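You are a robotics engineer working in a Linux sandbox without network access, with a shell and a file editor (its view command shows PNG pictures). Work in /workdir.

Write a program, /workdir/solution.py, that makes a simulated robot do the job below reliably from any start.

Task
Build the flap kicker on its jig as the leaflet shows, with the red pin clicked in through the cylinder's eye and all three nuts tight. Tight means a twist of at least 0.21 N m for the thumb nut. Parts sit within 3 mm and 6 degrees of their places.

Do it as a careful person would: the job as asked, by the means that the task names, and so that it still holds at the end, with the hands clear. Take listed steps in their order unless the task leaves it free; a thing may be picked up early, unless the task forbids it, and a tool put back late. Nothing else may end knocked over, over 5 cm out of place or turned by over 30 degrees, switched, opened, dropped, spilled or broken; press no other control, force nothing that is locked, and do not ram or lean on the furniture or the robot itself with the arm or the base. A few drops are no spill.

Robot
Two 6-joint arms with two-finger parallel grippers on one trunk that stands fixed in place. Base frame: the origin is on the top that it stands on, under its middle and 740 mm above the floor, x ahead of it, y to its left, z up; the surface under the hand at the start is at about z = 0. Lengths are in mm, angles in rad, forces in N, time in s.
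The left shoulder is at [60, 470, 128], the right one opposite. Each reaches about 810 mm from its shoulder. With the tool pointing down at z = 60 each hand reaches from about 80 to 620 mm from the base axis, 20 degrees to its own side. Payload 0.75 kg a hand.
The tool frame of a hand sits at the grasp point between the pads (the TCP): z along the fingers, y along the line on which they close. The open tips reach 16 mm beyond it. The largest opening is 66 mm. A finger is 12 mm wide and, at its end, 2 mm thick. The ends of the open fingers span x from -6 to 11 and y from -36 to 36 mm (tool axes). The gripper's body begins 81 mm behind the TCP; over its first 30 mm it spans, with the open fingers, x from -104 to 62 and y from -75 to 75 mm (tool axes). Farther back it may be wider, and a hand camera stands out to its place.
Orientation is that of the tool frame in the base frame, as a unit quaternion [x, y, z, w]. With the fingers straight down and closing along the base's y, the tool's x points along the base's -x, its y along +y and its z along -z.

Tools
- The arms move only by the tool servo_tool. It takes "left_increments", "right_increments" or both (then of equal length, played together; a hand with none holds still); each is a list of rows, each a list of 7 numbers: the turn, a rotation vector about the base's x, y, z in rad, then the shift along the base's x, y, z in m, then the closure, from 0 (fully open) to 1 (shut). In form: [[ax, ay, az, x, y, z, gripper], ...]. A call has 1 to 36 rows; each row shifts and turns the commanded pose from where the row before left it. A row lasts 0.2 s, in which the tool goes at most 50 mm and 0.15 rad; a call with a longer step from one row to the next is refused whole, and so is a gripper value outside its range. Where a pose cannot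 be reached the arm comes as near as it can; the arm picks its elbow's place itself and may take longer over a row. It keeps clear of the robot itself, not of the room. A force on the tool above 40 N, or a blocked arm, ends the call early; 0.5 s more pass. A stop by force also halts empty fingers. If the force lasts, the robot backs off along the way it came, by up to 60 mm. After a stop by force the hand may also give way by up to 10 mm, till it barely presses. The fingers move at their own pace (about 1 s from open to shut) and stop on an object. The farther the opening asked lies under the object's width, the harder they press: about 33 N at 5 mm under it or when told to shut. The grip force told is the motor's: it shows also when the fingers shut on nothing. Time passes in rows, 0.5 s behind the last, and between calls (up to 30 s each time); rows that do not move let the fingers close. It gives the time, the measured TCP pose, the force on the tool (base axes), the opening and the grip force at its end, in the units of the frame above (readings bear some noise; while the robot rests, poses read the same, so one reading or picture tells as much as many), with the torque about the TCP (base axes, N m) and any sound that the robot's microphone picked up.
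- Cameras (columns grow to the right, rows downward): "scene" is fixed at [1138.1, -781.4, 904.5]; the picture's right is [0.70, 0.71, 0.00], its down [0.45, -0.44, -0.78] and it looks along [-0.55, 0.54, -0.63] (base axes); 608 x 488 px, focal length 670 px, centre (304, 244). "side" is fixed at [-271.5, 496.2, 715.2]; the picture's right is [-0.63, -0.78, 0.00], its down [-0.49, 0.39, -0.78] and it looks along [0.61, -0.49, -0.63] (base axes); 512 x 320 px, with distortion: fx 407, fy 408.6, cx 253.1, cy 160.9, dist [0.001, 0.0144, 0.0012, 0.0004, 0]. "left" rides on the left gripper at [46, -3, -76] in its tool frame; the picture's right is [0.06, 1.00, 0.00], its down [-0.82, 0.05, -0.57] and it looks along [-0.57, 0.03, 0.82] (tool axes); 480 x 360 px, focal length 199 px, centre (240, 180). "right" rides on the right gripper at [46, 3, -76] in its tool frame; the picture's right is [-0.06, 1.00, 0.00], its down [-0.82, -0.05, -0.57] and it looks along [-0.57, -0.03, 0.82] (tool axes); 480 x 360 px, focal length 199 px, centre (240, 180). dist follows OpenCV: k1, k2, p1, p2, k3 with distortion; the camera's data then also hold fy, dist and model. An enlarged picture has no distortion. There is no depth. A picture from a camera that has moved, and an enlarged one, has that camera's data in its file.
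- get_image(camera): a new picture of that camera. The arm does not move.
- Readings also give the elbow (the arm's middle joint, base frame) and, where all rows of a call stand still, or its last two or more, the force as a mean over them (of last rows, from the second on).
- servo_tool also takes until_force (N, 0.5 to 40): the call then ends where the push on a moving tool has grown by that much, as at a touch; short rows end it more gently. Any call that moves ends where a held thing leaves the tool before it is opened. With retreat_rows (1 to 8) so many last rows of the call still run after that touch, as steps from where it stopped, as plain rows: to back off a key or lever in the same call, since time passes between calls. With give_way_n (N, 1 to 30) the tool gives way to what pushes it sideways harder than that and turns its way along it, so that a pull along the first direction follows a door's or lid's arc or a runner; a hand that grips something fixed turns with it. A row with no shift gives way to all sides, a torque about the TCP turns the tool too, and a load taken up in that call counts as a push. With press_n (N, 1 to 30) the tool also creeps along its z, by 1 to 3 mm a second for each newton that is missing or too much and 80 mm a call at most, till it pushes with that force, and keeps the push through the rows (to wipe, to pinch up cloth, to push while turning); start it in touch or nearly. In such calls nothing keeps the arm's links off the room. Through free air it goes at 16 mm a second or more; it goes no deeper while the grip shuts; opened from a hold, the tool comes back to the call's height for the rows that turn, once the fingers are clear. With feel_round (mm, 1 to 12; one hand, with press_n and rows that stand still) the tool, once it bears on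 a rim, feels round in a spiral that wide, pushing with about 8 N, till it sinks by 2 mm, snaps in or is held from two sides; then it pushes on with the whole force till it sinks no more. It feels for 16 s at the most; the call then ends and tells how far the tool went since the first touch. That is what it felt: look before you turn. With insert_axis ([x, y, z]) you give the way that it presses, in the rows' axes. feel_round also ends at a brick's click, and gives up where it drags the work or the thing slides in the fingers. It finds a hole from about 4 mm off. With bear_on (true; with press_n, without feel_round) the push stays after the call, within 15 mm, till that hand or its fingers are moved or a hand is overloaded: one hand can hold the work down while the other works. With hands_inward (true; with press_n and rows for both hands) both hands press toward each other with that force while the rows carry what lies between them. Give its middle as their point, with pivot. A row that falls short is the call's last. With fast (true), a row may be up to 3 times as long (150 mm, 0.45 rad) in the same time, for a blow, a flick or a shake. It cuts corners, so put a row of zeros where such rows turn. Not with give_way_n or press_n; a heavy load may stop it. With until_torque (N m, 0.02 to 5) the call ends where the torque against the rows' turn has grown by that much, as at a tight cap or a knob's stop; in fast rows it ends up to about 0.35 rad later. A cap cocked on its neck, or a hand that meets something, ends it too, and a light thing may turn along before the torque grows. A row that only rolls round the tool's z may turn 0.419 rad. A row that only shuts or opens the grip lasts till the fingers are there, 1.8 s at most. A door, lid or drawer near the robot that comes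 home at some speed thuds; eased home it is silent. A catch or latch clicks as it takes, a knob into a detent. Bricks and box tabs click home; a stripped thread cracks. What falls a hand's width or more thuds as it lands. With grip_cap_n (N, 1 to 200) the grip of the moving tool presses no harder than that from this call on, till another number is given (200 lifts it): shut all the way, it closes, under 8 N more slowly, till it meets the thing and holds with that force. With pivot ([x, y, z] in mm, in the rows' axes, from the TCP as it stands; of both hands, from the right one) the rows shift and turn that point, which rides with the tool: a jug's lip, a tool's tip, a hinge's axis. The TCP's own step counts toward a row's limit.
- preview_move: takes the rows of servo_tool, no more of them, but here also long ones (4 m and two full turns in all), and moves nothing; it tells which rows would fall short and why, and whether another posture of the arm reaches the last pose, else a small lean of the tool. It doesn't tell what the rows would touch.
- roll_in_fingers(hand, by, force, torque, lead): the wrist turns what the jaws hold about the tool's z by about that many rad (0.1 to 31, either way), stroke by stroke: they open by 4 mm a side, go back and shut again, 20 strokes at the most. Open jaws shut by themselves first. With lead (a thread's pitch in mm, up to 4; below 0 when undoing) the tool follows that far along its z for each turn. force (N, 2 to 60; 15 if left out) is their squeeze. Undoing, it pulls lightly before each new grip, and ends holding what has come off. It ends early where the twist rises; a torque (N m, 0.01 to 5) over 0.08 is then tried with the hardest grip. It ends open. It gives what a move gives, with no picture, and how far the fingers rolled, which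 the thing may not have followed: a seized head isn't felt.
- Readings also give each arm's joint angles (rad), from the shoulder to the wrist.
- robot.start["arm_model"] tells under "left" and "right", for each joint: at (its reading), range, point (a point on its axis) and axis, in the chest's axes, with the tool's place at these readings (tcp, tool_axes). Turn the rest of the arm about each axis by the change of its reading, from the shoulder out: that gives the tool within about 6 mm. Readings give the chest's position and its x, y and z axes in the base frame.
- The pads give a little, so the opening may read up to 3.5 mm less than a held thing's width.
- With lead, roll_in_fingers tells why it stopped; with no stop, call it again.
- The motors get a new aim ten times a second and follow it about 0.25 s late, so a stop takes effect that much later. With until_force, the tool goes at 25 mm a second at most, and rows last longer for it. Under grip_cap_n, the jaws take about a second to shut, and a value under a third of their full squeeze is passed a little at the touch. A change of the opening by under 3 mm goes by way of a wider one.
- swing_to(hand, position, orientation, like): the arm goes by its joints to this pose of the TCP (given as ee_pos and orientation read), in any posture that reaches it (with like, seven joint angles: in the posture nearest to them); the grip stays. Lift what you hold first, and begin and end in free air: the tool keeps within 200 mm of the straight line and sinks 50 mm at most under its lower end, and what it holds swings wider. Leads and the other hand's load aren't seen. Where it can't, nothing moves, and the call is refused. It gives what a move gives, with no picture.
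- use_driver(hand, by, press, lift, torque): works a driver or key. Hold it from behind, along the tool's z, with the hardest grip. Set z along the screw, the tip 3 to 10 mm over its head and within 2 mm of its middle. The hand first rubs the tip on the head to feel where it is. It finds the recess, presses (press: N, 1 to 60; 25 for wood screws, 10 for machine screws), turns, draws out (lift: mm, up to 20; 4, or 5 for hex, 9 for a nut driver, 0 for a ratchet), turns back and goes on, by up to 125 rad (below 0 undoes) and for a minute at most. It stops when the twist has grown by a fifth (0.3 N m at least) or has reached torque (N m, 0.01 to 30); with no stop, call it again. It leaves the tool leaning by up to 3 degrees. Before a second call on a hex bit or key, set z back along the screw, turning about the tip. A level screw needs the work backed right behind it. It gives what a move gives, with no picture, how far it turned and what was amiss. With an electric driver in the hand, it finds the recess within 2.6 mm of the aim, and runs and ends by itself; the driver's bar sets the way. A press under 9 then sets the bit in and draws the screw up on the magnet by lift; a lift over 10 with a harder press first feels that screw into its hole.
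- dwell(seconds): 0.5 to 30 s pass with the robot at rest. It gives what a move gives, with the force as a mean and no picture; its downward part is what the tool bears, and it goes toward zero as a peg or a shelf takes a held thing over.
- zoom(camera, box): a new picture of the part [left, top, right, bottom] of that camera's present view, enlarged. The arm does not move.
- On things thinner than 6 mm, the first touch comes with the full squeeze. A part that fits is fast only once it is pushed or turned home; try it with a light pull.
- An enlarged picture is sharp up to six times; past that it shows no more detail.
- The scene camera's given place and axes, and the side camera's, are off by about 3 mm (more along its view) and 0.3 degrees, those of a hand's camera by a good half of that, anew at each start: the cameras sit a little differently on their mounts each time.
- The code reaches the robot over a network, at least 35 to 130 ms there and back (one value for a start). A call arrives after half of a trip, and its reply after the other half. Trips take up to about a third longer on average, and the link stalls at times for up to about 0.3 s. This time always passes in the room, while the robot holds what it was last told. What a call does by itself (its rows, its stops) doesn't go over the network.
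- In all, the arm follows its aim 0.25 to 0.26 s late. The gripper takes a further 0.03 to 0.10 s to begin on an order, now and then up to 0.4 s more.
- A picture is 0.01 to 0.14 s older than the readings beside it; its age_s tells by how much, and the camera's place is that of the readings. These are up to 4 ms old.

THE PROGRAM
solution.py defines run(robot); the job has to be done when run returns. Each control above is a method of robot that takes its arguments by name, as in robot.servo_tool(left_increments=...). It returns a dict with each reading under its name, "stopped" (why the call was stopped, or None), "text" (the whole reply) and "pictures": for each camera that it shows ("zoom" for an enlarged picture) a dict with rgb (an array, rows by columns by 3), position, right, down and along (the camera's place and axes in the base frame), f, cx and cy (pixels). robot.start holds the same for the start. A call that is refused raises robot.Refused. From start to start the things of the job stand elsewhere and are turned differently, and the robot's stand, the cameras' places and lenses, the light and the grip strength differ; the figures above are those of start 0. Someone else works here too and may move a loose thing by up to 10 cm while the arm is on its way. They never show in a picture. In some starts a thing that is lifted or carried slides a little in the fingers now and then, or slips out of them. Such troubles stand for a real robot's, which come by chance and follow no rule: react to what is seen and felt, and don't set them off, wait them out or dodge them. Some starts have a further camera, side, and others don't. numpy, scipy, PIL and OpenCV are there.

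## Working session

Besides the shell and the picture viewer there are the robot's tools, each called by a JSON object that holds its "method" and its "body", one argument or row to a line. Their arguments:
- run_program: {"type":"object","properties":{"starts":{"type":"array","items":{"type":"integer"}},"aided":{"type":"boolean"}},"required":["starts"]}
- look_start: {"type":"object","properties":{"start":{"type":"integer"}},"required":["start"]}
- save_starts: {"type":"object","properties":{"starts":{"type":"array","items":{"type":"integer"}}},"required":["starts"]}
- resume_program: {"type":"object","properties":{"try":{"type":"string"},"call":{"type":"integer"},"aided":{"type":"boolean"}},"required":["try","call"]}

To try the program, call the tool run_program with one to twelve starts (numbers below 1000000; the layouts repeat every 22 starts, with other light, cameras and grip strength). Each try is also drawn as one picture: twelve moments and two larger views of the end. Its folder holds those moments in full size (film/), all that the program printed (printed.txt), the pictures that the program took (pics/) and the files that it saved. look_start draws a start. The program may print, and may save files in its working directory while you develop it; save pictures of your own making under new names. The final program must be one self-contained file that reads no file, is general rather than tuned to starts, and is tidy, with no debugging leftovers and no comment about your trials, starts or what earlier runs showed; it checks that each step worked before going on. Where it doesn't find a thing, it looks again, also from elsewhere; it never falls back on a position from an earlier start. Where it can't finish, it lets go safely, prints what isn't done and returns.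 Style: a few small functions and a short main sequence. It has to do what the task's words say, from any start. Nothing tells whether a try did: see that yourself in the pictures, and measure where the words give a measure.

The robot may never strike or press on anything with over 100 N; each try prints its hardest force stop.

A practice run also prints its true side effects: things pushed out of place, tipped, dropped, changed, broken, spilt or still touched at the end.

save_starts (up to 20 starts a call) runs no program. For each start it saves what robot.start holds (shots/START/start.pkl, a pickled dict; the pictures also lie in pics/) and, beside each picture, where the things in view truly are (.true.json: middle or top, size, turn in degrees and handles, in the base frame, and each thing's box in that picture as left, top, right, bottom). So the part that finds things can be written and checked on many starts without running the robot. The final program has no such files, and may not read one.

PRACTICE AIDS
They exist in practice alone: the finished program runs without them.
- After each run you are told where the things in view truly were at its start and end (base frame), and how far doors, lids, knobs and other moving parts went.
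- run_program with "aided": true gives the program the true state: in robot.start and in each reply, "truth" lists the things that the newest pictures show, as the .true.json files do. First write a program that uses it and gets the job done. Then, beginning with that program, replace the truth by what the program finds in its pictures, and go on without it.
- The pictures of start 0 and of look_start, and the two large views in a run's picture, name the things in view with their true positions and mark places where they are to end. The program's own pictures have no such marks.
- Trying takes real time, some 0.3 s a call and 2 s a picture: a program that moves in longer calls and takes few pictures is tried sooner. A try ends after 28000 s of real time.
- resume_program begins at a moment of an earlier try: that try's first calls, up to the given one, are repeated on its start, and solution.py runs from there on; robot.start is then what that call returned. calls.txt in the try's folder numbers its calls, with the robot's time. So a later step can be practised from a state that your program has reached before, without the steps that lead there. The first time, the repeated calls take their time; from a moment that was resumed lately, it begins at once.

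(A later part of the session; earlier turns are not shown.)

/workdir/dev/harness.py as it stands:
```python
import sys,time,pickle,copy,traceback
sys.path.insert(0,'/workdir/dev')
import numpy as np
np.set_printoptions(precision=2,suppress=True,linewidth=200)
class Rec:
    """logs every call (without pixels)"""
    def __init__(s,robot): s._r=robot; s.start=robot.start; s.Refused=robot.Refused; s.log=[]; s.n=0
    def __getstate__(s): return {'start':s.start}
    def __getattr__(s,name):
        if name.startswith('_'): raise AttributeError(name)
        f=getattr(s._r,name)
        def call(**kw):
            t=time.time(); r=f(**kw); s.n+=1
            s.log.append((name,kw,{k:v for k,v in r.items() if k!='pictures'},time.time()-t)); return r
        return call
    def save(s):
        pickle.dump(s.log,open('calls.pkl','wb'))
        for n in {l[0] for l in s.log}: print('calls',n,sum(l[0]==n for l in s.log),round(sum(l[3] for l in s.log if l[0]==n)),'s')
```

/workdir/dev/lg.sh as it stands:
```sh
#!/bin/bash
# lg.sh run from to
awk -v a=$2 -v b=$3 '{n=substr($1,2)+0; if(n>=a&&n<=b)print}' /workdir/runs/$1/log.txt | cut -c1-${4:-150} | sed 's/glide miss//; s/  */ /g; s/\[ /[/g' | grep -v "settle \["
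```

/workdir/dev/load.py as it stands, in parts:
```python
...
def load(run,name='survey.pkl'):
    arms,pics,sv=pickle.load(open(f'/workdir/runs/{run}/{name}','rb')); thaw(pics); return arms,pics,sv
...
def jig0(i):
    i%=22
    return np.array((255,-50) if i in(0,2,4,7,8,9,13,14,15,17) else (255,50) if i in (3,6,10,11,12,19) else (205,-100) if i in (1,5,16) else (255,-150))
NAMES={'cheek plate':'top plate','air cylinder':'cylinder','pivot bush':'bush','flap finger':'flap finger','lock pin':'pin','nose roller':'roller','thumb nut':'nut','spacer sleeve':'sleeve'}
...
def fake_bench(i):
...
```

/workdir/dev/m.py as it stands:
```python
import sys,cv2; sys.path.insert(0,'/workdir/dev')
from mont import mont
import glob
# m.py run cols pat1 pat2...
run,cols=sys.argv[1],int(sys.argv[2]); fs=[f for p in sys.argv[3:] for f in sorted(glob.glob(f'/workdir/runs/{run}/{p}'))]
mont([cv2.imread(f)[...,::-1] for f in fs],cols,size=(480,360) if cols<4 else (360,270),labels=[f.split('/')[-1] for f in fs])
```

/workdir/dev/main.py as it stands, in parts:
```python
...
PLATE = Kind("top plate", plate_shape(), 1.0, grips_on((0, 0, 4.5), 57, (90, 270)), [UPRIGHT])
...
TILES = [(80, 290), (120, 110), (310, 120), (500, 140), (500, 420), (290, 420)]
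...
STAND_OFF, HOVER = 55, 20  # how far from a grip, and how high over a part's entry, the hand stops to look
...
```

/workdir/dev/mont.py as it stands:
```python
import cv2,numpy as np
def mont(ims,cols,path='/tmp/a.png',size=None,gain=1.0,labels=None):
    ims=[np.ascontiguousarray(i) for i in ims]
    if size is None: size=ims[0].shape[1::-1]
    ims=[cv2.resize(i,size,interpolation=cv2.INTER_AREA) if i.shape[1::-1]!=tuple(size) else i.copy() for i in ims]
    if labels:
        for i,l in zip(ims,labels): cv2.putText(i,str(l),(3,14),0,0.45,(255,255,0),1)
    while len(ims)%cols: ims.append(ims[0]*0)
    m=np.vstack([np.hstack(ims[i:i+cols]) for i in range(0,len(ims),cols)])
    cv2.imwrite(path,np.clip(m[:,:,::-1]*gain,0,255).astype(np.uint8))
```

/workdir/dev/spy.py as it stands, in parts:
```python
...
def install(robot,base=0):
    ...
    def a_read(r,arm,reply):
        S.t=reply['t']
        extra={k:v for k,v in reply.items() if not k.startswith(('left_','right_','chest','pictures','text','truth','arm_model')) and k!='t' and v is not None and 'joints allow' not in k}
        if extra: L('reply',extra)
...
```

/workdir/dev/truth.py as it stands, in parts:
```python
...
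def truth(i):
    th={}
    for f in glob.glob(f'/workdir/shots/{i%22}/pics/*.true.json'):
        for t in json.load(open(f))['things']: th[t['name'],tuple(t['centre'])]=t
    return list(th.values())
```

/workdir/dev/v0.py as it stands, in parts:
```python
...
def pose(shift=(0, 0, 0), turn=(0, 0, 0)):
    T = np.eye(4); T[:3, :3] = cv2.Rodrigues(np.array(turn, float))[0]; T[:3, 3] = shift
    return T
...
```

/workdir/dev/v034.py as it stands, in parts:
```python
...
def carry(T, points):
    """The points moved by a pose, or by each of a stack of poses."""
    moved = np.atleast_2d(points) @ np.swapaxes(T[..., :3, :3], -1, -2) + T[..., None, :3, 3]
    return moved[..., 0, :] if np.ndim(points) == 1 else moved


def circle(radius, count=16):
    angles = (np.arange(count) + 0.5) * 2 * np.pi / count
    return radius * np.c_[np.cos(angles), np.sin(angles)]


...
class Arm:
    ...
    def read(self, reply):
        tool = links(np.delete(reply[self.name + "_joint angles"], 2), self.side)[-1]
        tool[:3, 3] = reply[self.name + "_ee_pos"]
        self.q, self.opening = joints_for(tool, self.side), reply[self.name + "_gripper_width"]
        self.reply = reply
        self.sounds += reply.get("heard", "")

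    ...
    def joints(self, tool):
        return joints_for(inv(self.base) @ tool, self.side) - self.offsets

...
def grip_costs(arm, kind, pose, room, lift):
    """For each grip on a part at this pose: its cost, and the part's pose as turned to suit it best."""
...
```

View /tmp/a.png

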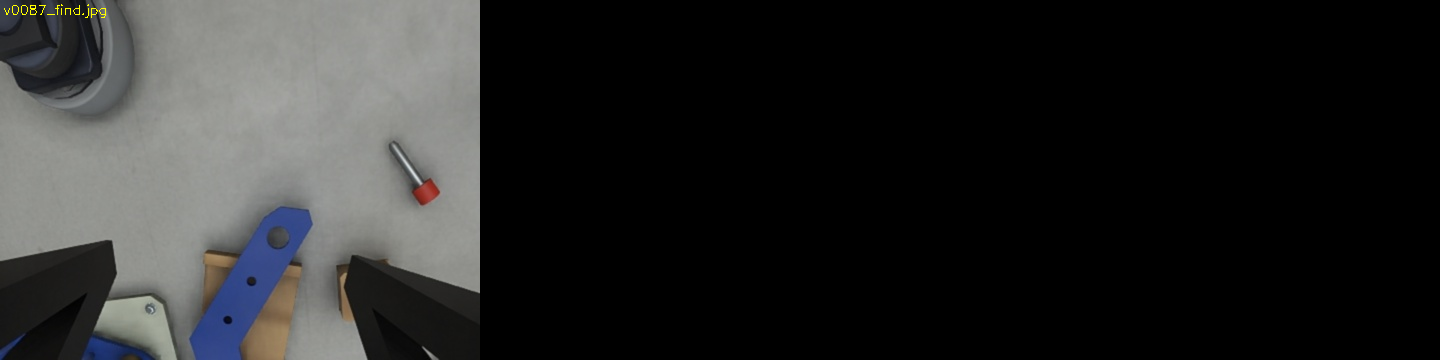

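```bash
cd /workdir; sed -i "s/'arm_model')) and k!='t'/'arm_model','stops so far')) and k!='t'/" dev/spy.py; python dev/m.py 035_start86 3 'v0259*' 'v0233*' 'v0210_find.jpg' 'v0309*'; n=$(grep "CHECKPOINT 6" runs/035_start42/log.txt | sed 's/\[//; s/ .*//'); dev/lg.sh 035_start42 $n $((n+22)); grep -E "FIND|MOVE top" runs/035_start42/log.txt | grep -v None | tail -22 | cut -c1-120
```

```text
[227 t346] <genexpr> found 0.80 rot [-0.15 -0.46 -0.7 ] xyz [1.81 -1.01 1.41]
[227 t346] SEATED True 0.0
[227 t346] CHECKPOINT 6
[227 t346] MOVE top plate left w 57 tilt 25 25 [33. 223. 18.] [0. 0. 56.] True
[231 t358] see_loose found 1.00 rot [-0. 0.02 0.03] xyz [-0.29 -0.99 0.35]
[232 t359] approach [-0.1 0.2 -0.8] z 52.5 F [-2. 5. 1.]
[233 t361] approach [0. -0.1 0.7] z 40.4 F [-1. 5. 2.]
[234 t362] approach [-0.1 0. 0.6] z 32.2 F [-2. 5. 1.]
[235 t363] grip 0 -> 58.5 26.8
[239 t378] see_held found 0.65 rot [0.25 -1.74 -0.41] xyz [1.58 0.2 -3.51]
[239 t378] see_held found 0.76 rot [0. -3.4 1. ] xyz [0.11 0.17 0.36]
[240 t378] see_assembly found 0.76 rot [0.07 -0.05 -0.05] xyz [-1.1 -0.15 -0.08]
[241 t380] approach [1. 1.1 -3.9] z 97.9 F [6. -16. -2.]
[242 t381] approach [0.9 0.8 1.6] z 98.3 F [3. -9. -2.]
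[243 t382] approach [0.3 -1.2 3.4] z 95.5 F [0. -2. 1.]
[244 t383] lower [1.1 -3.2 8.6] z 92.1 F [2. -4. 8.]
[245 t384] lower [1.1 -1.5 4.4] z 92.1 F [-1. 2. -0.]
[246 t388] WIGGLE [3.3 -1.7 3.8]
[247 t390] insert [-1.2 -0.5 -4.8] z 104.0 F [-1. 2. -7.]
[248 t390] see_held found 0.78 rot [0.26 -1.67 -0.32] xyz [0.19 -0.09 -0.6 ]
[249 t390] see_assembly found 0.75 rot [-0.01 -0.07 -0.07] xyz [-0.41 -0.33 0.03]
[227 t346] MOVE top plate left w 57 tilt 25 25 [ 33. 223.  18.] [ 0.  0. 56.] True
[342 t588] FIND (0.95, array([-0.,  0., 28.]), array([ 0.  , -0.03,  1.  ]))
[346 t596] FIND (0.94, array([ 8., -8., 24.]), array([-0.02, -0.06,  1.  ]))
[392 t715] FIND (0.89, array([-1., -0., 28.]), array([0., 0., 1.]))
[396 t723] FIND (0.88, array([-7., -6., 28.]), array([-0.,  0.,  1.]))
[442 t844] FIND (0.9, array([ 0.,  0., 28.]), array([ 0., -0.,  1.]))
[489 t968] FIND (1.22, array([18.,  0., 12.]), array([-0.03, -0.05,  1.  ]))
[1092 t2578] FIND (0.85, array([-1., -0., 28.]), array([ 0., -0.,  1.]))
[1143 t2706] FIND (0.86, array([-3., -5., 28.]), array([0., 0., 1.]))
[1147 t2714] FIND (0.84, array([-6., -5., 28.]), array([-0.,  0.,  1.]))
```

View /tmp/a.png

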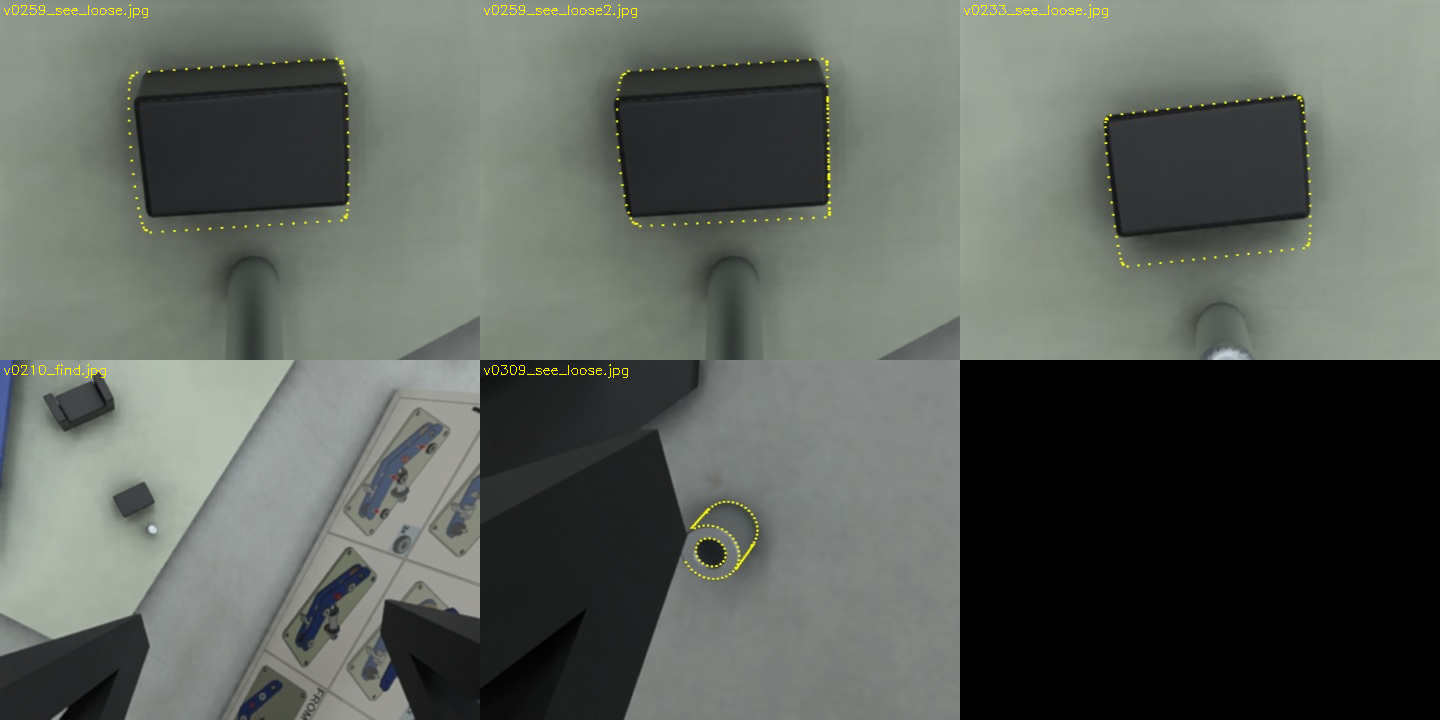

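```bash
cd /workdir; dev/lg.sh 035_start42 250 300 | grep -v "see_loose\|guesses" | head -70; for s in 64 86 62 84; do n=$(grep "CHECKPOINT 6" runs/035_start$s/log.txt | sed 's/\[//; s/ .*//'); echo == $s; dev/lg.sh 035_start$s $((n+4)) 9999 | grep -v "reply\|approach"; done
```

```text
[250 t391] approach [-2.8 -1.3 -3.9] z 97.1 F [4. -15. -2.]
[251 t392] approach [-1.9 -1.2 1.4] z 97.2 F [4. -14. -2.]
[252 t393] approach [3.5 0.8 3. ] z 94.4 F [0. -3. 0.]
[253 t394] lower [1.5 -0. 4. ] z 86.9 F [1. -2. 1.]
[254 t394] lower [1.5 -0.2 4.2] z 86.6 F [0. 1. 0.]
[255 t399] WIGGLE [0.8 0.5 0.8]
[256 t400] lower [0.9 0. 2.7] z 79.1 F [-2. 1. 0.]
[257 t401] lower [0.8 -0.2 4. ] z 74.4 F [1. -1. 1.]
[258 t402] lower [0.7 -0.1 4.7] z 69.1 F [0. -3. 2.]
[259 t403] lower [0.9 -0.2 4.4] z 69.0 F [2. -3. 5.]
[260 t407] WIGGLE [0.5 -0.1 4.3]
[261 t410] insert [-0.7 -0.4 -10.2] z 97.7 F [4. -10. -8.]
[262 t410] see_held found 0.70 rot [0.38 -2.73 -0.6 ] xyz [-1.32 0.02 -0.04]
[263 t410] see_assembly found 0.77 rot [0.03 -0.04 -0.08] xyz [-0.79 -0.25 -0.13]
[264 t411] approach [1.2 1.2 -5.7] z 95.5 F [4. -13. -4.]
[265 t412] approach [0.9 0.5 -4.3] z 91.8 F [2. -7. -2.]
[266 t413] approach [1.3 0.7 -0.7] z 90.9 F [1. -5. -1.]
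[267 t414] lower [1. -0.3 6.9] z 89.9 F [1. -1. -1.]
[268 t415] lower [0.8 1. 3.2] z 88.7 F [-3. 9. -4.]
[269 t419] WIGGLE [0.7 0.3 4.3]
[270 t421] insert [-0.6 0.5 -2. ] z 106.1 F [2. -2. -7.]
[271 t421] see_held found 0.70 rot [-0.05 -0.49 -0.25] xyz [-0.15 0.03 0.17]
[272 t421] see_assembly found 0.81 rot [0.04 -0. -0.12] xyz [-1.15 -0.82 -0.13]
[273 t422] approach [-0.2 -0.4 2.3] z 103.5 F [5. -13. -4.]
[274 t423] approach [-0.3 0.6 2.9] z 99.1 F [-1. 7. -4.]
[275 t424] approach [-0.4 0.1 3.1] z 94.9 F [0. -1. 1.]
[276 t425] lower [0.9 -2.7 9.1] z 92.1 F [2. -3. 6.]
[277 t426] lower [-0.1 -0.8 4.8] z 92.5 F [1. 1. -4.]
[278 t431] reply {'stopped': 'stopped in row 19 (left hand): the held thing left the tool; the commanded pose is now the measured one', 'stopped in ro
[278 t431] TROUBLE the left arm was stopped: stopped in row 19 (left hand): the held thing left the tool; the commanded pose is now the measured one
[280 t434] grip 65 -> 65.4 0.0
[286 t446] <genexpr> found 0.23 rot [0.32 0.01 0.3 ] xyz [1.36 0.24 0.77]
[286 t446] SEATED False None
[289 t448] FIND None
[292 t455] FIND None
[295 t462] FIND None
[297 t470] FIND None
[299 t478] FIND None
== 64
[1039 t891] see_loose found 1.00 rot [-0.02 -0.03 0.02] xyz [1.41 -0.39 -0.23]
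[1043 t897] grip 0 -> 58.5 32.9
[1047 t912] see_held found 0.82 rot [0.13 -3.88 -0.26] xyz [0.82 0.23 -1.75]
[1048 t912] see_assembly found 0.72 rot [0.08 -0.11 -0.09] xyz [0.15 -0.15 0.87]
[1052 t917] lower [0.9 -1.7 8.2] z 93.0 F [-3. 3. 1.]
[1053 t918] lower [1.3 -1. 2.4] z 90.9 F [-5. 13. -5.]
[1054 t923] WIGGLE [1.1 0. 1.4]
[1055 t924] lower [1.5 -1.5 6.6] z 89.1 F [2. -3. 6.]
[1056 t925] lower [1.6 -0.7 2.4] z 87.1 F [0. 4. -2.]
[1057 t929] WIGGLE [1. -0.4 -0.1]
[1058 t930] lower [1.1 -1.1 2.4] z 81.0 F [0. 1. -1.]
[1059 t932] lower [1. -1.3 6.3] z 78.9 F [0. 2. 3.]
[1060 t932] lower [1. -1.3 4.4] z 78.8 F [-2. 11. -1.]
[1061 t937] WIGGLE [1. -0.3 0.5]
[1062 t938] lower [1.1 -1.4 3. ] z 71.4 F [2. -2. 3.]
[1063 t939] lower [1.1 -1.5 8.2] z 71.3 F [0. 0. 8.]
[1064 t940] lower [1. -1. 4.1] z 70.9 F [-4. 11. -2.]
[1065 t944] WIGGLE [0.7 -0.5 2.9]
[1066 t945] lower [1.2 -1.4 4.4] z 67.5 F [-1. 4. 2.]
[1067 t947] grip 65 -> 64.8 0.1
[1068 t949] release [1. -3.8 7.3] z 122.6 F [4. -11. 0.]
[1069 t950] grip 66 -> 64.8 0.0
[1070 t950] <genexpr> found 0.97 rot [0.3 0.03 0.15] xyz [0.01 -0.23 -1.27]
[1070 t950] SEATED True 0.0
[1070 t950] CHECKPOINT 7
== 86
[440 t441] see_loose found 1.00 rot [0.01 0.02 0.01] xyz [0.52 -1.41 0.32]
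[444 t447] grip 0 -> 58.0 32.7
[448 t462] see_held found 0.78 rot [0.6 1.4 -1.09] xyz [1.16 0.42 -1.87]
[449 t462] see_assembly found 0.83 rot [0.07 -0.13 -0.19] xyz [-0.39 -0.38 1.55]
[453 t466] lower [1.4 0. 0.6] z 86.0 F [6. -15. -3.]
[454 t467] lower [1.6 -0.1 -1.1] z 78.3 F [6. -16. -3.]
[455 t468] lower [1.7 -0.2 -1.1] z 72.3 F [5. -15. -2.]
[456 t470] lower [1.4 -0.4 1.5] z 68.8 F [2. -3. 0.]
[457 t471] lower [1.5 -0.7 4.7] z 68.3 F [4. -8. 8.]
[458 t472] grip 65 -> 65.6 0.1
[459 t474] release [3.1 -1. 4.9] z 120.9 F [5. -15. 1.]
[460 t475] grip 66 -> 65.6 0.0
[461 t475] <genexpr> found 1.00 rot [0.12 -0.06 -0.3 ] xyz [0.2 -0.91 -0.21]
[461 t475] SEATED True 0.0
[461 t475] CHECKPOINT 7
== 62
[210 t342] grip 0 -> 58.3 32.6
[213 t349] see_held found 0.81 rot [0.49 0.14 -1.43] xyz [-0.23 0.38 -0.82]
[214 t349] see_assembly found 0.76 rot [0.01 -0.05 -0.11] xyz [0.34 -1.41 0.79]
[218 t353] lower [-0.1 0.3 0.5] z 87.4 F [1. 2. 0.]
[219 t355] lower [0.1 0.1 0.8] z 81.7 F [1. 2. 0.]
[220 t356] lower [0. 0.2 1.4] z 76.3 F [1. 2. 4.]
[221 t357] lower [0. 0.2 7.1] z 76.0 F [1. 5. 13.]
[222 t358] lower [0. 0.2 4.5] z 76.0 F [-0. 4. 11.]
[223 t362] WIGGLE [0.4 0.5 -1.2]
[224 t363] lower [0.7 0.6 2.5] z 68.1 F [0. 3. 5.]
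[225 t365] grip 65 -> 65.4 0.1
[226 t367] release [0.5 -2.4 2.2] z 122.2 F [0. -1. -4.]
[227 t368] grip 66 -> 65.4 0.1
[228 t368] <genexpr> found 0.97 rot [0.3 -0.05 -0.08] xyz [0.16 -0.65 -0.37]
[228 t368] SEATED True 0.0
[228 t368] CHECKPOINT 7
== 84
[288 t439] grip 0 -> 59.0 33.1
[291 t446] see_held found 0.75 rot [0.45 0.61 -0.59] xyz [1.18 0.35 -1.98]
[292 t446] see_assembly found 0.79 rot [0.03 -0.1 -0.22] xyz [0.29 -0.97 0.72]
[296 t450] lower [1.3 0.6 2.6] z 86.4 F [0. -0. 2.]
[297 t452] lower [0.7 0.5 1. ] z 78.9 F [1. 1. -0.]
[298 t453] lower [0.5 0.3 0.6] z 72.5 F [1. 2. -0.]
[299 t454] lower [0.8 0.4 3.4] z 69.4 F [-0. 1. 2.]
[300 t455] lower [1.1 0.6 4.4] z 66.6 F [-0. 1. 8.]
[301 t456] grip 65 -> 65.3 0.1
[302 t458] release [-0.1 -1.5 2.3] z 118.9 F [0. -0. -4.]
[303 t459] grip 66 -> 65.3 0.1
[304 t459] <genexpr> found 0.97 rot [0.13 -0.04 -0.04] xyz [0.73 0.51 -0.57]
[304 t459] SEATED True 0.0
[304 t459] CHECKPOINT 7
```

```bash
cd /workdir; cat dev/t_plan.py dev/load.py; ls runs | tr '\n' ' '; ls shots | tr '\n' ' '; sed -n 66,205p src/20_shapes.py
```

```text
exec(open('/workdir/dev/load.py').read())
def tilt(T): return np.arccos(np.clip(-T[2,2],-1,1))*57.3
for i in map(int,sys.argv[1:]):
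    b=fake_bench(i); s=f'{i}: '; t0=time.time()
    for p in b.parts:
        s+=p.kind.name.split()[-1][:3]+' '
        for k in range(4):
            try: arm,grip,pose,place,final=choose_move(b,p)
            except Trouble as e: s+='FAIL '; p.pose=p.goal; break
            room=b.room(p); H=hand_points(grip.opening); w=grip.width; s+="*"*(grip.cost>=4); grip=grip.tool; c=rate(arm,np.array([pose@grip,place@grip]),room,H); s+=f"w{w:.0f}" if p.kind is FINGER else ""
            s+=f'{arm.name[0].upper()}{tilt(pose@grip):.0f}'+(f'>{tilt(place@grip):.0f}' if abs(tilt(place@grip)-tilt(pose@grip))>1 else '')+f'({c[0]:.0f},{c[1]:.0f})'
            for a in b.arms: a.parked=a is not arm
            p.pose=place
            if final: break
        s+=' '
    print(s,round(time.time()-t0),'s',flush=True)
import sys; sys.path.insert(0,'/workdir/dev')
from harness import *
import main
from main import *
from mont import mont
from truth import truth
def thaw(pics):
    for p in pics:
        if p.tone is None: p.rgb=p.rgb.astype(np.float32); p.tone=16*np.sqrt(p.rgb)
def load(run,name='survey.pkl'):
    arms,pics,sv=pickle.load(open(f'/workdir/runs/{run}/{name}','rb')); thaw(pics); return arms,pics,sv
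def draw(p,items,k=1,blockers=None):
    im=cv2.resize(np.clip(p.rgb,0,255).astype(np.uint8),None,fx=k,fy=k,interpolation=cv2.INTER_CUBIC)
    for n,(shape,T) in enumerate(items):
        e=shape.seen_from(carry(inv(T),p.place[:3,3])); P=carry(T,e[:,:3]); P=P[p.shows(P,[(p.gripper,p.tool)] if blockers is None else blockers)]
        for u in p.project(P)[0]: cv2.circle(im,(int((u[0]*k-.5)*16),int((u[1]*k-.5)*16)),10,[(255,0,0),(0,255,0),(255,255,0),(255,0,255)][n%4],-1,cv2.LINE_AA,4)
    return im
def mosaic(v,z):
    sums=np.zeros(v.xy.shape[:2]+(6,),np.float32)
    for p,f in v.pictures: v.merge(p,f,z,sums)
    m=sums/(sums[...,5:]+1e-4)
    return np.clip(m[::-1,::-1,2:5]*140,0,255).astype(np.uint8),np.clip(np.hypot(m[::-1,::-1,0],m[::-1,::-1,1])*255,0,255).astype(np.uint8)
def replay(run,hand):
    """list of (k, aims(n+1,6), q_before, q_after, reply)"""
    side=1 if hand=='left' else -1
    L=pickle.load(open(f'/workdir/runs/{run}/calls.pkl','rb')); cmd=None; out=[]; q=None
    for k,(n,kw,r,t) in enumerate(L):
        q0=q
        if hand+'_joint angles' in r:
            T=links(np.delete(r[hand+'_joint angles'],2),side)[-1]; T[:3,3]=r[hand+'_ee_pos']; q=joints_for(T,side)
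        if n=='swing_to' and kw['hand']==hand:
            cmd=shift(*kw['position']); cmd[:3,:3]=Rotation.from_quat(kw['orientation']).as_matrix()
        if n=='servo_tool' and hand+'_increments' in kw and cmd is not None:
            A=[joints_for(cmd,side)]
            for row in kw[hand+'_increments']:
                cmd[:3,:3]=Rotation.from_rotvec(row[:3]).as_matrix()@cmd[:3,:3]; cmd[:3,3]+=np.array(row[3:6])*1000; A.append(joints_for(cmd,side))
            out.append((k,np.array(A),q0,q,r))
    return out
def jig0(i):
    i%=22
    return np.array((255,-50) if i in(0,2,4,7,8,9,13,14,15,17) else (255,50) if i in (3,6,10,11,12,19) else (205,-100) if i in (1,5,16) else (255,-150))
NAMES={'cheek plate':'top plate','air cylinder':'cylinder','pivot bush':'bush','flap finger':'flap finger','lock pin':'pin','nose roller':'roller','thumb nut':'nut','spacer sleeve':'sleeve'}
def true_pose(t,i):
    c=np.array(t['centre'],float); c[:2]-=jig0(i); n=t['name']; T=shift(c[0],c[1],0)@turn(Z,t['yaw']*DEGREE)
    if n=='cheek plate': return T@turn(Z,np.pi/2)@shift(-27,0,18)
    if n=='air cylinder': return T@shift(-76.25)
    if n=='flap finger': return T@shift(0,28.4)
    if n=='lock pin': return T@turn(Z,PINYAW)@shift(15)@PIN.rests[0]
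    if n=='leaflet': return T@turn(Z,np.pi/2)@shift(-96)
    return T
PINYAW=-np.pi/2
class FakeArm(Arm):
    def __init__(s,name,i):
        s.name,s.side=name,1 if name=='left' else -1; s.base=shift(*-jig0(i)); s.offsets=np.zeros(6); s.q=PARKED.copy(); s.parked=True; s.shunned=[]; s.opening=66; s.closure=0
        s.mount=shift(46,-3*s.side,-76); s.mount[:3,:3]=Rotation.from_matrix(np.transpose([[0.06*s.side,1,0],[-.82,.05*s.side,-.57],[-.57,.03*s.side,.82]])).as_matrix()
def fake_bench(i):
    b=Bench.__new__(Bench); b.arms=[FakeArm('right',i),FakeArm('left',i)]; b.parts=leaflet_steps(); b.scenery=[]
    for t in truth(i):
        T=true_pose(t,i)
        if t['name']=='leaflet': b.scenery.append((leaflet_shape(),T))
        elif t['name']=='pin block': b.scenery.append((block_shape(),T))
        elif t['name'] in NAMES:
            p=next(p for p in b.parts if p.kind.name==NAMES[t['name']] and p.pose is None); p.pose=T
            if p.kind is PLATE: b.scenery.append((REST,T))
    return b
class Still:
    """stand-in arm + picture from a saved look"""
    def __init__(s,l): s.l=l; s.q=l['q']; s.opening=l['opening']; s.name=l['arm']; s.mount=inv(l['tool'])@l['place']
    def tool(s,q=None): return s.l['tool']
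    def picture(s):
        l=s.l; return Picture(s,dict(f=l['f'],cx=l['centre'][0],cy=l['centre'][1],rgb=l['rgb']))
def looks(*runs):
    for r in runs:
        for l in pickle.load(open(f'/workdir/runs/{r}/looks.pkl','rb')): l['run']=r; yield l
def vec(T): v=to_vector(T); return f'rot {(v[:3]/DEGREE).round(1)} xyz {v[3:].round(1)}'.replace('  ',' ')
class NoBench:
    def things(s,p=None): return [(JIG,shift())]
def survey_of(run):
    """bench (calibrated arms, nothing known) and the survey pictures of a run"""
    import spy,glob,json
    from PIL import Image
    d=f'/workdir/runs/{run}'; b=spy.restore(None,d+'/ck0.pkl'); n=pickle.load(open(d+'/ck0.pkl','rb'))['n']
    C=pickle.load(open(d+'/calls.pkl','rb'))[:n]; files=sorted(glob.glob(d+'/pics/*_zoom.png'),key=lambda f:int(f.split('/')[-1].split('_')[0])); k=0; shots={'right':[],'left':[]}
    for name,kw,r,t in C:
        if name=='zoom':
            arm=b.arms[kw['camera']=='left']; j=json.load(open(files[k][:-3]+'json')); j['rgb']=np.array(Image.open(files[k]))[...,:3]; k+=1
            arm.read(last[arm.name]); shots[arm.name].append(Picture(arm,j))
        elif name in('servo_tool','swing_to'):
            last=locals().get('last',{}); last[kw['hand'] if 'hand' in kw else 'left' if 'left_increments' in kw else 'right']=r
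    m=len(TILES) if int(run[:3])>32 else 5
    b.scenery=[]
    for p in b.parts: p.pose=None
    return b,shots['right'][-m:]+shots['left'][-m:]
002_start0 003_start0 004_start0 005_start0 006_start0 007_start0 008_start0 009_start0 010_start0 011_start0 011_start1 011_start18 011_start3 012_start12 012_start2 012_start3 012_start5 012_start6 012_start8 013_start0 013_start1 013_start3 013_start4 014_start3 014_start4 015_start0 015_start2 015_start3 016_start3 017_start3 018_start3 019_start3 020_start0 020_start1 020_start2 020_start3 021_start2 022_start2 023_start10 023_start11 023_start4 023_start5 023_start6 023_start7 023_start8 023_start9 024_start12 024_start13 024_start14 024_start15 025_start12 025_start13 025_start14 025_start15 025_start16 025_start18 026_start14 027_start1 027_start13 027_start14 027_start17 027_start18 027_start19 028_start34 028_start35 028_start36 028_start37 028_start38 028_start39 028_start40 028_start41 029_start36 030_start34 031_start34 032_start22 032_start23 032_start24 032_start25 032_start26 032_start27 032_start28 032_start29 032_start30 032_start31 032_start32 032_start33 033_start45 033_start47 033_start52 033_start54 033_start56 033_start60 034_start20 034_start21 034_start42 034_start43 034_start44 034_start46 034_start48 034_start49 034_start50 034_start51 035_start20 035_start42 035_start62 035_start64 035_start84 035_start86 0 1 10 11 12 13 14 15 16 17 18 19 2 3 4 5 6 7 8 9 def bush_shape():
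    shape = Shape()
    shape.barrel(17, 7, 33)
    shape.barrel(10, 1.6, 38.4)
    shape.prism(circle(8.6), 0, 40)
    for side in (1, -1):
        for radius, z in ((17, 13), (10, 18.4), (8.6, 20), (5.9, 20)):
            shape.rim(radius, 20 + side * z)
        shape.paint("gold", circle(14), 20 + side * 13)
        shape.paint("gold", circle(17), 20 + side * 7)
    return shape


def nut_shape():
    shape = Shape()
    shape.barrel(8.9, 0.5, 5)
    shape.barrel(14.4, 6, 16)
    shape.prism(circle(13), 5, 17)
    shape.prism(circle(8.4), 0, 5)
    for radius, z in ((13.05, 17), (4.6, 16.7), (13.05, 5), (8.6, 0.2), (4.6, 0.3)):
        shape.rim(radius, z)
    for radius, z in ((9, 17), (14.4, 11), (11, 5)):
        shape.paint("grey", circle(radius), z)
    return shape


def finger_shape():
    """The origin lies between the two holes; the blade points along -y."""
    shape = Shape()
    block = rectangle(-21.7, 21.7, -8.76, 8.76, 2.9)
    blade = np.array([(-3.87, -8.76), (-3.87, -39.1), (-8.65, -50.9), (-19.5, -60.1),
                      (-15.75, -65.5), (-2, -55.5), (3.87, -39.3), (3.87, -8.76)])
    shape.prism(block, 0, 25)
    for k in range(3):
        shape.prism(blade[[k, k + 1, 6 - k, 7 - k]], 0, 25)
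    for z in (0, 25):
        shape.outline(block, z)
        for a, b in zip(blade, blade[1:]):
            shape.line([*a, z], [*b, z])
        for x in (-12.7, 12.7):
            shape.rim(3.6, z, shift(x))
        shape.paint("grey", np.c_[np.zeros(8), np.linspace(4, -36, 8)], z)
    for x, y in (*block, *blade[3:5]):
        shape.line((x, y, 0), (x, y, 25))
    for x in (-3.87, 3.87):
        shape.paint("grey", np.c_[np.full(4, x), np.linspace(-14, -36, 4)], 12.5)
    shape.paint("grey", np.c_[np.linspace(-15, 15, 4), np.full(4, -8.76)], 12.5)
    return shape


def cylinder_shape():
    """The origin lies under the rod's eye; the rear eye lies along +x."""
    shape = Shape(2)
    for eye in (shift(), shift(152.5)):
        shape.barrel(11, 8, 20, eye)
        for radius, z in ((11, 20), (5, 19.6), (11, 8)):
            shape.rim(radius, z, eye)
    for block in (shift(64), shift(129)):
        shape.prism(rectangle(-8, 8, -14, 14), 0, 28, block)
        shape.outline(rectangle(-7.8, 7.8, -13.7, 13.7), 27.7, block)
        shape.outline(rectangle(-7.8, 7.8, -13.7, 13.7), 0.3, block)
        for x, y in rectangle(-7.8, 7.8, -13.7, 13.7):
            shape.line(*carry(block, [(x, y, 0), (x, y, 28)]))
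        shape.barrel(5, 28, 34.5, block)
        shape.rim(4.9, 34.5, block)
        shape.paint("blue", circle(2, 8), 35, block)
        shape.paint("blue", circle(5, 8), 32, block)
        shape.paint("dark", rectangle(-4, 4, -10, 10), 28, block)
        shape.paint("dark", rectangle(-4, 4, -14, 14), 14, block)
    lengthwise = shift(z=14) @ turn(Y, np.pi / 2)
    shape.barrel(13, 72, 121, lengthwise)
    shape.barrel(4, 20, 56, lengthwise)
    return shape


def pin_shape():
    """The origin lies under the head; the shaft points along -z."""
    shape = Shape()
    shape.barrel(9, 0.5, 15)
    shape.rim(8.7, 0)
    shape.rim(8.4, 15.8)
    shape.barrel(4, -39, 0)
    shape.rim(2.2, -45.8)
    shape.prism(circle(2.2), -46, -39)
    for z in (4, 8, 12):
        shape.paint("red", circle(9), z)
    shape.paint("red", circle(5), 16)
    return shape


def block_shape():
    shape = Shape(2)
    top = rectangle(-24.5, 24.5, -24.5, 24.5, 4)
    shape.outline(top, 34)
    shape.rim(4.7, 34)
    shape.prism(top, 0, 34)
    shape.paint("gold", circle(18), 34)
    return shape


def rest_shape():
    """The plywood rest, in the frame of the plate that lies on it."""
    shape = Shape()
    shape.prism(rectangle(-21, 81, -97, 97), -18, -9)
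    for side in (1, -1):
        shape.prism(rectangle(-21, 81, 82 * side, 97 * side), -18, 0)
    return shape


def leaflet_shape():
    """The origin lies in the middle of the board's foot."""
    shape = Shape(3)
    shape.line((0, -210, 0), (0, 210, 0))
    for y in (-210, 210):
        shape.line((0, y, 0), (15, y, 30))
    shape.hull([(x, y, z) for x, z in ((1, 0), (195, 0), (140, 268), (133, 268)) for y in (-225, 225)])
    return shape


def robot_shape():
    """The mast and the feet of the arms, in the robot's frame."""
    shape = Shape()
    shape.prism(circle(52), 0, 80)
    shape.prism(circle(28), 0, 900)
    for side in (1, -1):
        foot = shift(SHOULDER[X], side * SHOULDER[Y])
        shape.prism(circle(108), 0, 25, foot)
        shape.prism(circle(70), 0, 150, foot)
        shape.prism(rectangle(-210, -60, -55, 55), 0, 70, foot)
    return shape


def unseen_shape():
    """Room left for what has not been seen yet: low parts anywhere, the leaflet behind the jig."""
    shape = Shape()
    shape.prism(rectangle(-400, 700, -900, 900), 0, 90)
    shape.prism(rectangle(260, 700, -900, 900), 0, 270)
    return shape
```

```bash
cd /workdir; cat dev/truth.py; cat src/60_calib.py; sed -n 1,161p src/10_geometry.py | grep -n "def \|class "
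```

```text
import json,glob,numpy as np
def truth(i):
    th={}
    for f in glob.glob(f'/workdir/shots/{i%22}/pics/*.true.json'):
        for t in json.load(open(f))['things']: th[t['name'],tuple(t['centre'])]=t
    return list(th.values())
# ---------------------------------------------------------------- calibration

JIG = jig_shape()
JIG_MIDDLE = np.array([55, 0, 30])
TILT = 0.003  # how far the direction of a calibrated camera may be off


def find_mount(arm):
    """Finds where the camera sits on the hand from where it sees the open fingers."""
    picture = Picture(arm, arm.robot.start["pictures"][arm.name])
    fingers = gripper_shape(arm.opening)
    fingers.planes = []
    T, found, _ = fit(fingers, arm.tool(), picture, [TILT] * 3 + [3] * 3, (6, 4, 2, 1, 0.5, 0.5), about=picture.place)
    if found > 0.6:
        arm.mount = arm.first_mount = inv(T) @ picture.place


def sight_jig(picture, span, turns):
    """Where the jig shows that the camera really stood, and how sure that is; None if it is not seen."""
    view = TopView([picture], (-span - 30, -span - 175), (span + 180, span + 175), 2 + span // 150)
    score, T = view.search(JIG, shift(), turns, norm(view.xy, axis=-1) < span)
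    T, found, information = fit(JIG, T, picture, [0.05] * 3 + [15] * 3, (5, 4, 3, 2, 1.5, 1, 0.7, 0.7),
                                [(picture.gripper, picture.tool)], picture.place)
    if found < 0.45:
        return None
    doubt = inv(information + 1e-6 * np.eye(6)) + np.diag(np.square([0.0017] * 3 + [0.4] * 3))
    return picture.q, inv(T) @ picture.place, np.linalg.cholesky(inv(doubt)).T


def adjust(arm, sightings):
    """Fits the arm's base, its joints' offsets and its camera's mount to sightings of the jig."""
    spread = np.array([0.002, 0.002, 1, 500, 500, 1] + [1e-4, 0.007, 0.007, 0.05, 0.05, 0.05] + [TILT] * 3 + [0.7] * 3)

    def misses(x):
        arm.base, arm.offsets, arm.mount = to_pose(x[:6]), x[6:12], arm.first_mount @ to_pose(x[12:])
        return np.concatenate([x / spread] + [weight @ to_vector(inv(arm.tool(q) @ arm.mount) @ place)
                                              for q, place, weight in sightings])

    guess = np.r_[to_vector(arm.base), arm.offsets, to_vector(inv(arm.first_mount) @ arm.mount)]
    scale = np.minimum(spread, [0.02] * 3 + [9] * 3 + [1] * 12)
    result = least_squares(misses, guess, x_scale=scale, loss="soft_l1", f_scale=2, max_nfev=25)
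    return norm(misses(result.x)[18:].reshape(-1, 6), axis=1)


def unseen_room(arm):
    return Room([(unseen_shape(), shift()), (robot_shape(), arm.base)])


def calibrate(arm):
    """Looks at the jig from several postures to learn where it stands and how the arm errs."""
    room = unseen_room(arm)
    for aside in (0, 150, -150):
        travel(arm, viewpoint(arm, JIG_MIDDLE + (0, aside, 0), 450, room), room)
        first = sight_jig(snap(arm, JIG_MIDDLE + [(0, aside, 0)], 300), 250, range(-40, 41, 4))
        if first:
            break
    else:
        raise Trouble("the jig is not to be seen")
    adjust(arm, [first])
    pictures, room = [], unseen_room(arm)
    for _ in range(9):
        def sameness(tools):
            seen = np.array([first[0]] + [picture.q for picture in pictures])
            return -5 * norm((arm.joints(tools)[:, None] - seen) * (3, 1.5, 1, 1, 0.5, 0.2), axis=-1).min(1)

        travel(arm, viewpoint(arm, JIG_MIDDLE, 330, room, sameness), room)
        pictures.append(snap(arm, JIG.corners(), 10))
        sightings = [s for s in (sight_jig(picture, 40, range(-6, 7, 2)) for picture in pictures) if s]
        misses = adjust(arm, sightings or [first])
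        if np.sum(misses < 5) >= 4:
            return
    raise Trouble(f"the {arm.name} arm's views of the jig do not agree")


27:class Trouble(Exception):
33:def shift(x=0, y=0, z=0):
39:def turn(axis, angle):
48:def above(T, *heights):
52:def to_vector(T):
56:def to_pose(vector):
62:def carry(T, points):
68:def circle(radius, count=16):
73:def rectangle(x0, x1, y0, y1, chamfer=0):
81:def at_height(xy, z):
85:def segment(a, b, pitch):
93:class Shape:
96:    def __init__(self, pitch=1.5):
100:    def line(self, a, b):
103:    def outline(self, corners, z, frame=shift()):
108:    def rim(self, radius, z, frame=shift()):
113:    def hull(self, points):
117:    def prism(self, corners, z0, z1, frame=shift()):
120:    def barrel(self, radius, z0, z1, frame=shift()):
124:    def paint(self, colour, xy, z, frame=shift()):
128:    def include(self, other, T):
134:    def contains(self, points, margin):
137:    def hides(self, points, eye, margin=-0.4):
147:    def seen_from(self, eye):
158:    def corners(self):
```

{"method": "save_starts", "body": {
  "starts": [20,21]
}}

```text
shots/20: start.pkl, pics/000_scene.true.json, pics/000_right.true.json, pics/000_left.true.json, pics/000_side.true.json
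shots/21: start.pkl, pics/000_scene.true.json, pics/000_right.true.json, pics/000_left.true.json, pics/000_side.true.json
```

```bash
cd /workdir; sed -i 's/(0,2,4,7,8,9,13,14,15,17)/(0,2,4,7,8,9,13,14,15,17,21)/' dev/load.py; cat > dev/t_pl.py <<'E'
exec(open('/workdir/dev/load.py').read())
def tilt(T): return np.arccos(np.clip(-T[2,2],-1,1))*57.3
for i in range(22):
    b=fake_bench(i); p=b.parts[6]
    for o in b.parts[:6]: o.pose=o.home
    room=b.room(p); s=f'{i:2d} {jig0(i)} '
    for arm in b.arms:
        take,poses=grip_costs(arm,PLATE,p.pose,room,40); put,places=grip_costs(arm,PLATE,p.goal,room,p.entry+HOVER)
        k=np.argmin(take+put); g=PLATE.grips[k]; sh=carry(arm.base,(60,470*arm.side,0))
        s+=f'| {arm.name[0]} take {take[k]:6.1f} put {put[k]:6.1f} tilt {tilt(p.pose@g.tool):.0f} reach {norm((p.pose[:3,3]-sh)[:2]):.0f} {norm(sh[:2]):.0f} q2 {arm.joints(p.goal@g.tool)[2]:.2f} min take {take.min():.0f}'
    print(s)
pts=np.array([[*t['centre'][:2]] for i in range(22) for t in truth(i) if t['name'] in NAMES])
im=np.full((700,1400,3),255,np.uint8)
for x,y in pts: cv2.circle(im,(int(700-y),int(700-x)),5,(0,0,0),-1)
for s in (1,-1):
    for x,y in TILES: cv2.circle(im,(int(700-y*s),int(700-x)),180,(255,0,0),1)
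    cv2.circle(im,(int(700-470*s),640),108,(0,0,255),2)
cv2.imwrite('/tmp/a.png',im); print(pts.min(0),pts.max(0))
E
OMP_NUM_THREADS=1 python dev/t_pl.py
```

```text
 0 [255 -50] | r take 10000.0 put    0.8 tilt 0 reach 679 463 q2 1.47 min take 10000| l take    2.5 put    1.0 tilt 5 reach 381 555 q2 0.98 min take 1
 1 [ 205 -100] | r take 10000.0 put    0.8 tilt 0 reach 638 397 q2 1.78 min take 10000| l take    2.6 put    1.3 tilt 10 reach 424 588 q2 0.86 min take 1
 2 [255 -50] | r take 10000.0 put    0.8 tilt 0 reach 699 463 q2 1.47 min take 10000| l take    2.5 put    1.0 tilt 5 reach 351 555 q2 0.98 min take 1
 3 [255  50] | r take 10000.0 put    1.0 tilt 5 reach 787 555 q2 0.98 min take 10000| l take    2.4 put    0.8 tilt 0 reach 396 463 q2 1.47 min take 2
 4 [255 -50] | r take 10000.0 put    0.8 tilt 0 reach 724 463 q2 1.47 min take 10000| l take    2.4 put    1.0 tilt 5 reach 389 555 q2 0.98 min take 1
 5 [ 205 -100] | r take 10000.0 put    0.8 tilt 0 reach 629 397 q2 1.78 min take 10000| l take    2.7 put    1.3 tilt 10 reach 448 588 q2 0.86 min take 2
 6 [255  50] | r take 10000.0 put    1.0 tilt 5 reach 735 555 q2 0.98 min take 10000| l take    6.7 put    0.9 tilt 5 reach 290 463 q2 1.55 min take 6
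 7 [255 -50] | r take 10000.0 put    0.8 tilt 0 reach 678 463 q2 1.47 min take 10000| l take    2.5 put    1.0 tilt 5 reach 368 555 q2 0.98 min take 1
 8 [255 -50] | r take 10000.0 put    0.8 tilt 0 reach 643 463 q2 1.47 min take 10000| l take    2.6 put    1.0 tilt 5 reach 375 555 q2 0.98 min take 3
 9 [255 -50] | r take 10000.0 put    0.8 tilt 0 reach 702 463 q2 1.47 min take 10000| l take    2.5 put    1.0 tilt 5 reach 434 555 q2 0.98 min take 1
10 [255  50] | r take 10000.0 put    1.0 tilt 5 reach 733 555 q2 0.98 min take 10000| l take    6.9 put    1.5 tilt 20 reach 288 463 q2 1.08 min take 7
11 [255  50] | r take 10000.0 put    1.0 tilt 5 reach 804 555 q2 0.98 min take 10000| l take    0.9 put    0.8 tilt 0 reach 331 463 q2 1.47 min take 1
12 [255  50] | r take 10000.0 put    1.0 tilt 5 reach 780 555 q2 0.98 min take 10000| l take    1.0 put    0.8 tilt 0 reach 290 463 q2 1.47 min take 1
13 [255 -50] | r take 10000.0 put    0.8 tilt 0 reach 686 463 q2 1.47 min take 10000| l take    2.5 put    1.0 tilt 5 reach 365 555 q2 0.98 min take 1
14 [255 -50] | r take 10000.0 put    0.8 tilt 0 reach 696 463 q2 1.47 min take 10000| l take    2.5 put    1.0 tilt 5 reach 425 555 q2 0.98 min take 1
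15 [255 -50] | r take 10000.0 put    0.8 tilt 0 reach 718 463 q2 1.47 min take 10000| l take    2.4 put    1.0 tilt 5 reach 454 555 q2 0.98 min take 1
16 [ 205 -100] | r take 10000.0 put    0.8 tilt 0 reach 619 397 q2 1.78 min take 10000| l take    2.6 put    1.3 tilt 10 reach 435 588 q2 0.86 min take 2
17 [255 -50] | r take 10000.0 put    0.8 tilt 0 reach 690 463 q2 1.47 min take 10000| l take    2.5 put    1.0 tilt 5 reach 420 555 q2 0.98 min take 2
18 [ 255 -150] | r take    3.8 put    1.4 tilt 20 reach 600 375 q2 1.62 min take 4| l take    3.6 put    3.2 tilt 25 reach 460 650 q2 0.82 min take 1
19 [255  50] | r take 10000.0 put    1.0 tilt 5 reach 814 555 q2 0.98 min take 10000| l take    0.9 put    0.8 tilt 0 reach 297 463 q2 1.47 min take 1
20 [ 255 -150] | r take 10000.0 put    0.8 tilt 0 reach 589 375 q2 1.88 min take 10000| l take    3.7 put    3.2 tilt 25 reach 458 650 q2 0.82 min take 1
21 [255 -50] | r take 10000.0 put    0.8 tilt 0 reach 687 463 q2 1.47 min take 10000| l take    2.5 put    1.0 tilt 5 reach 407 555 q2 0.98 min take 1
[   9. -559.] [621. 563.]
```

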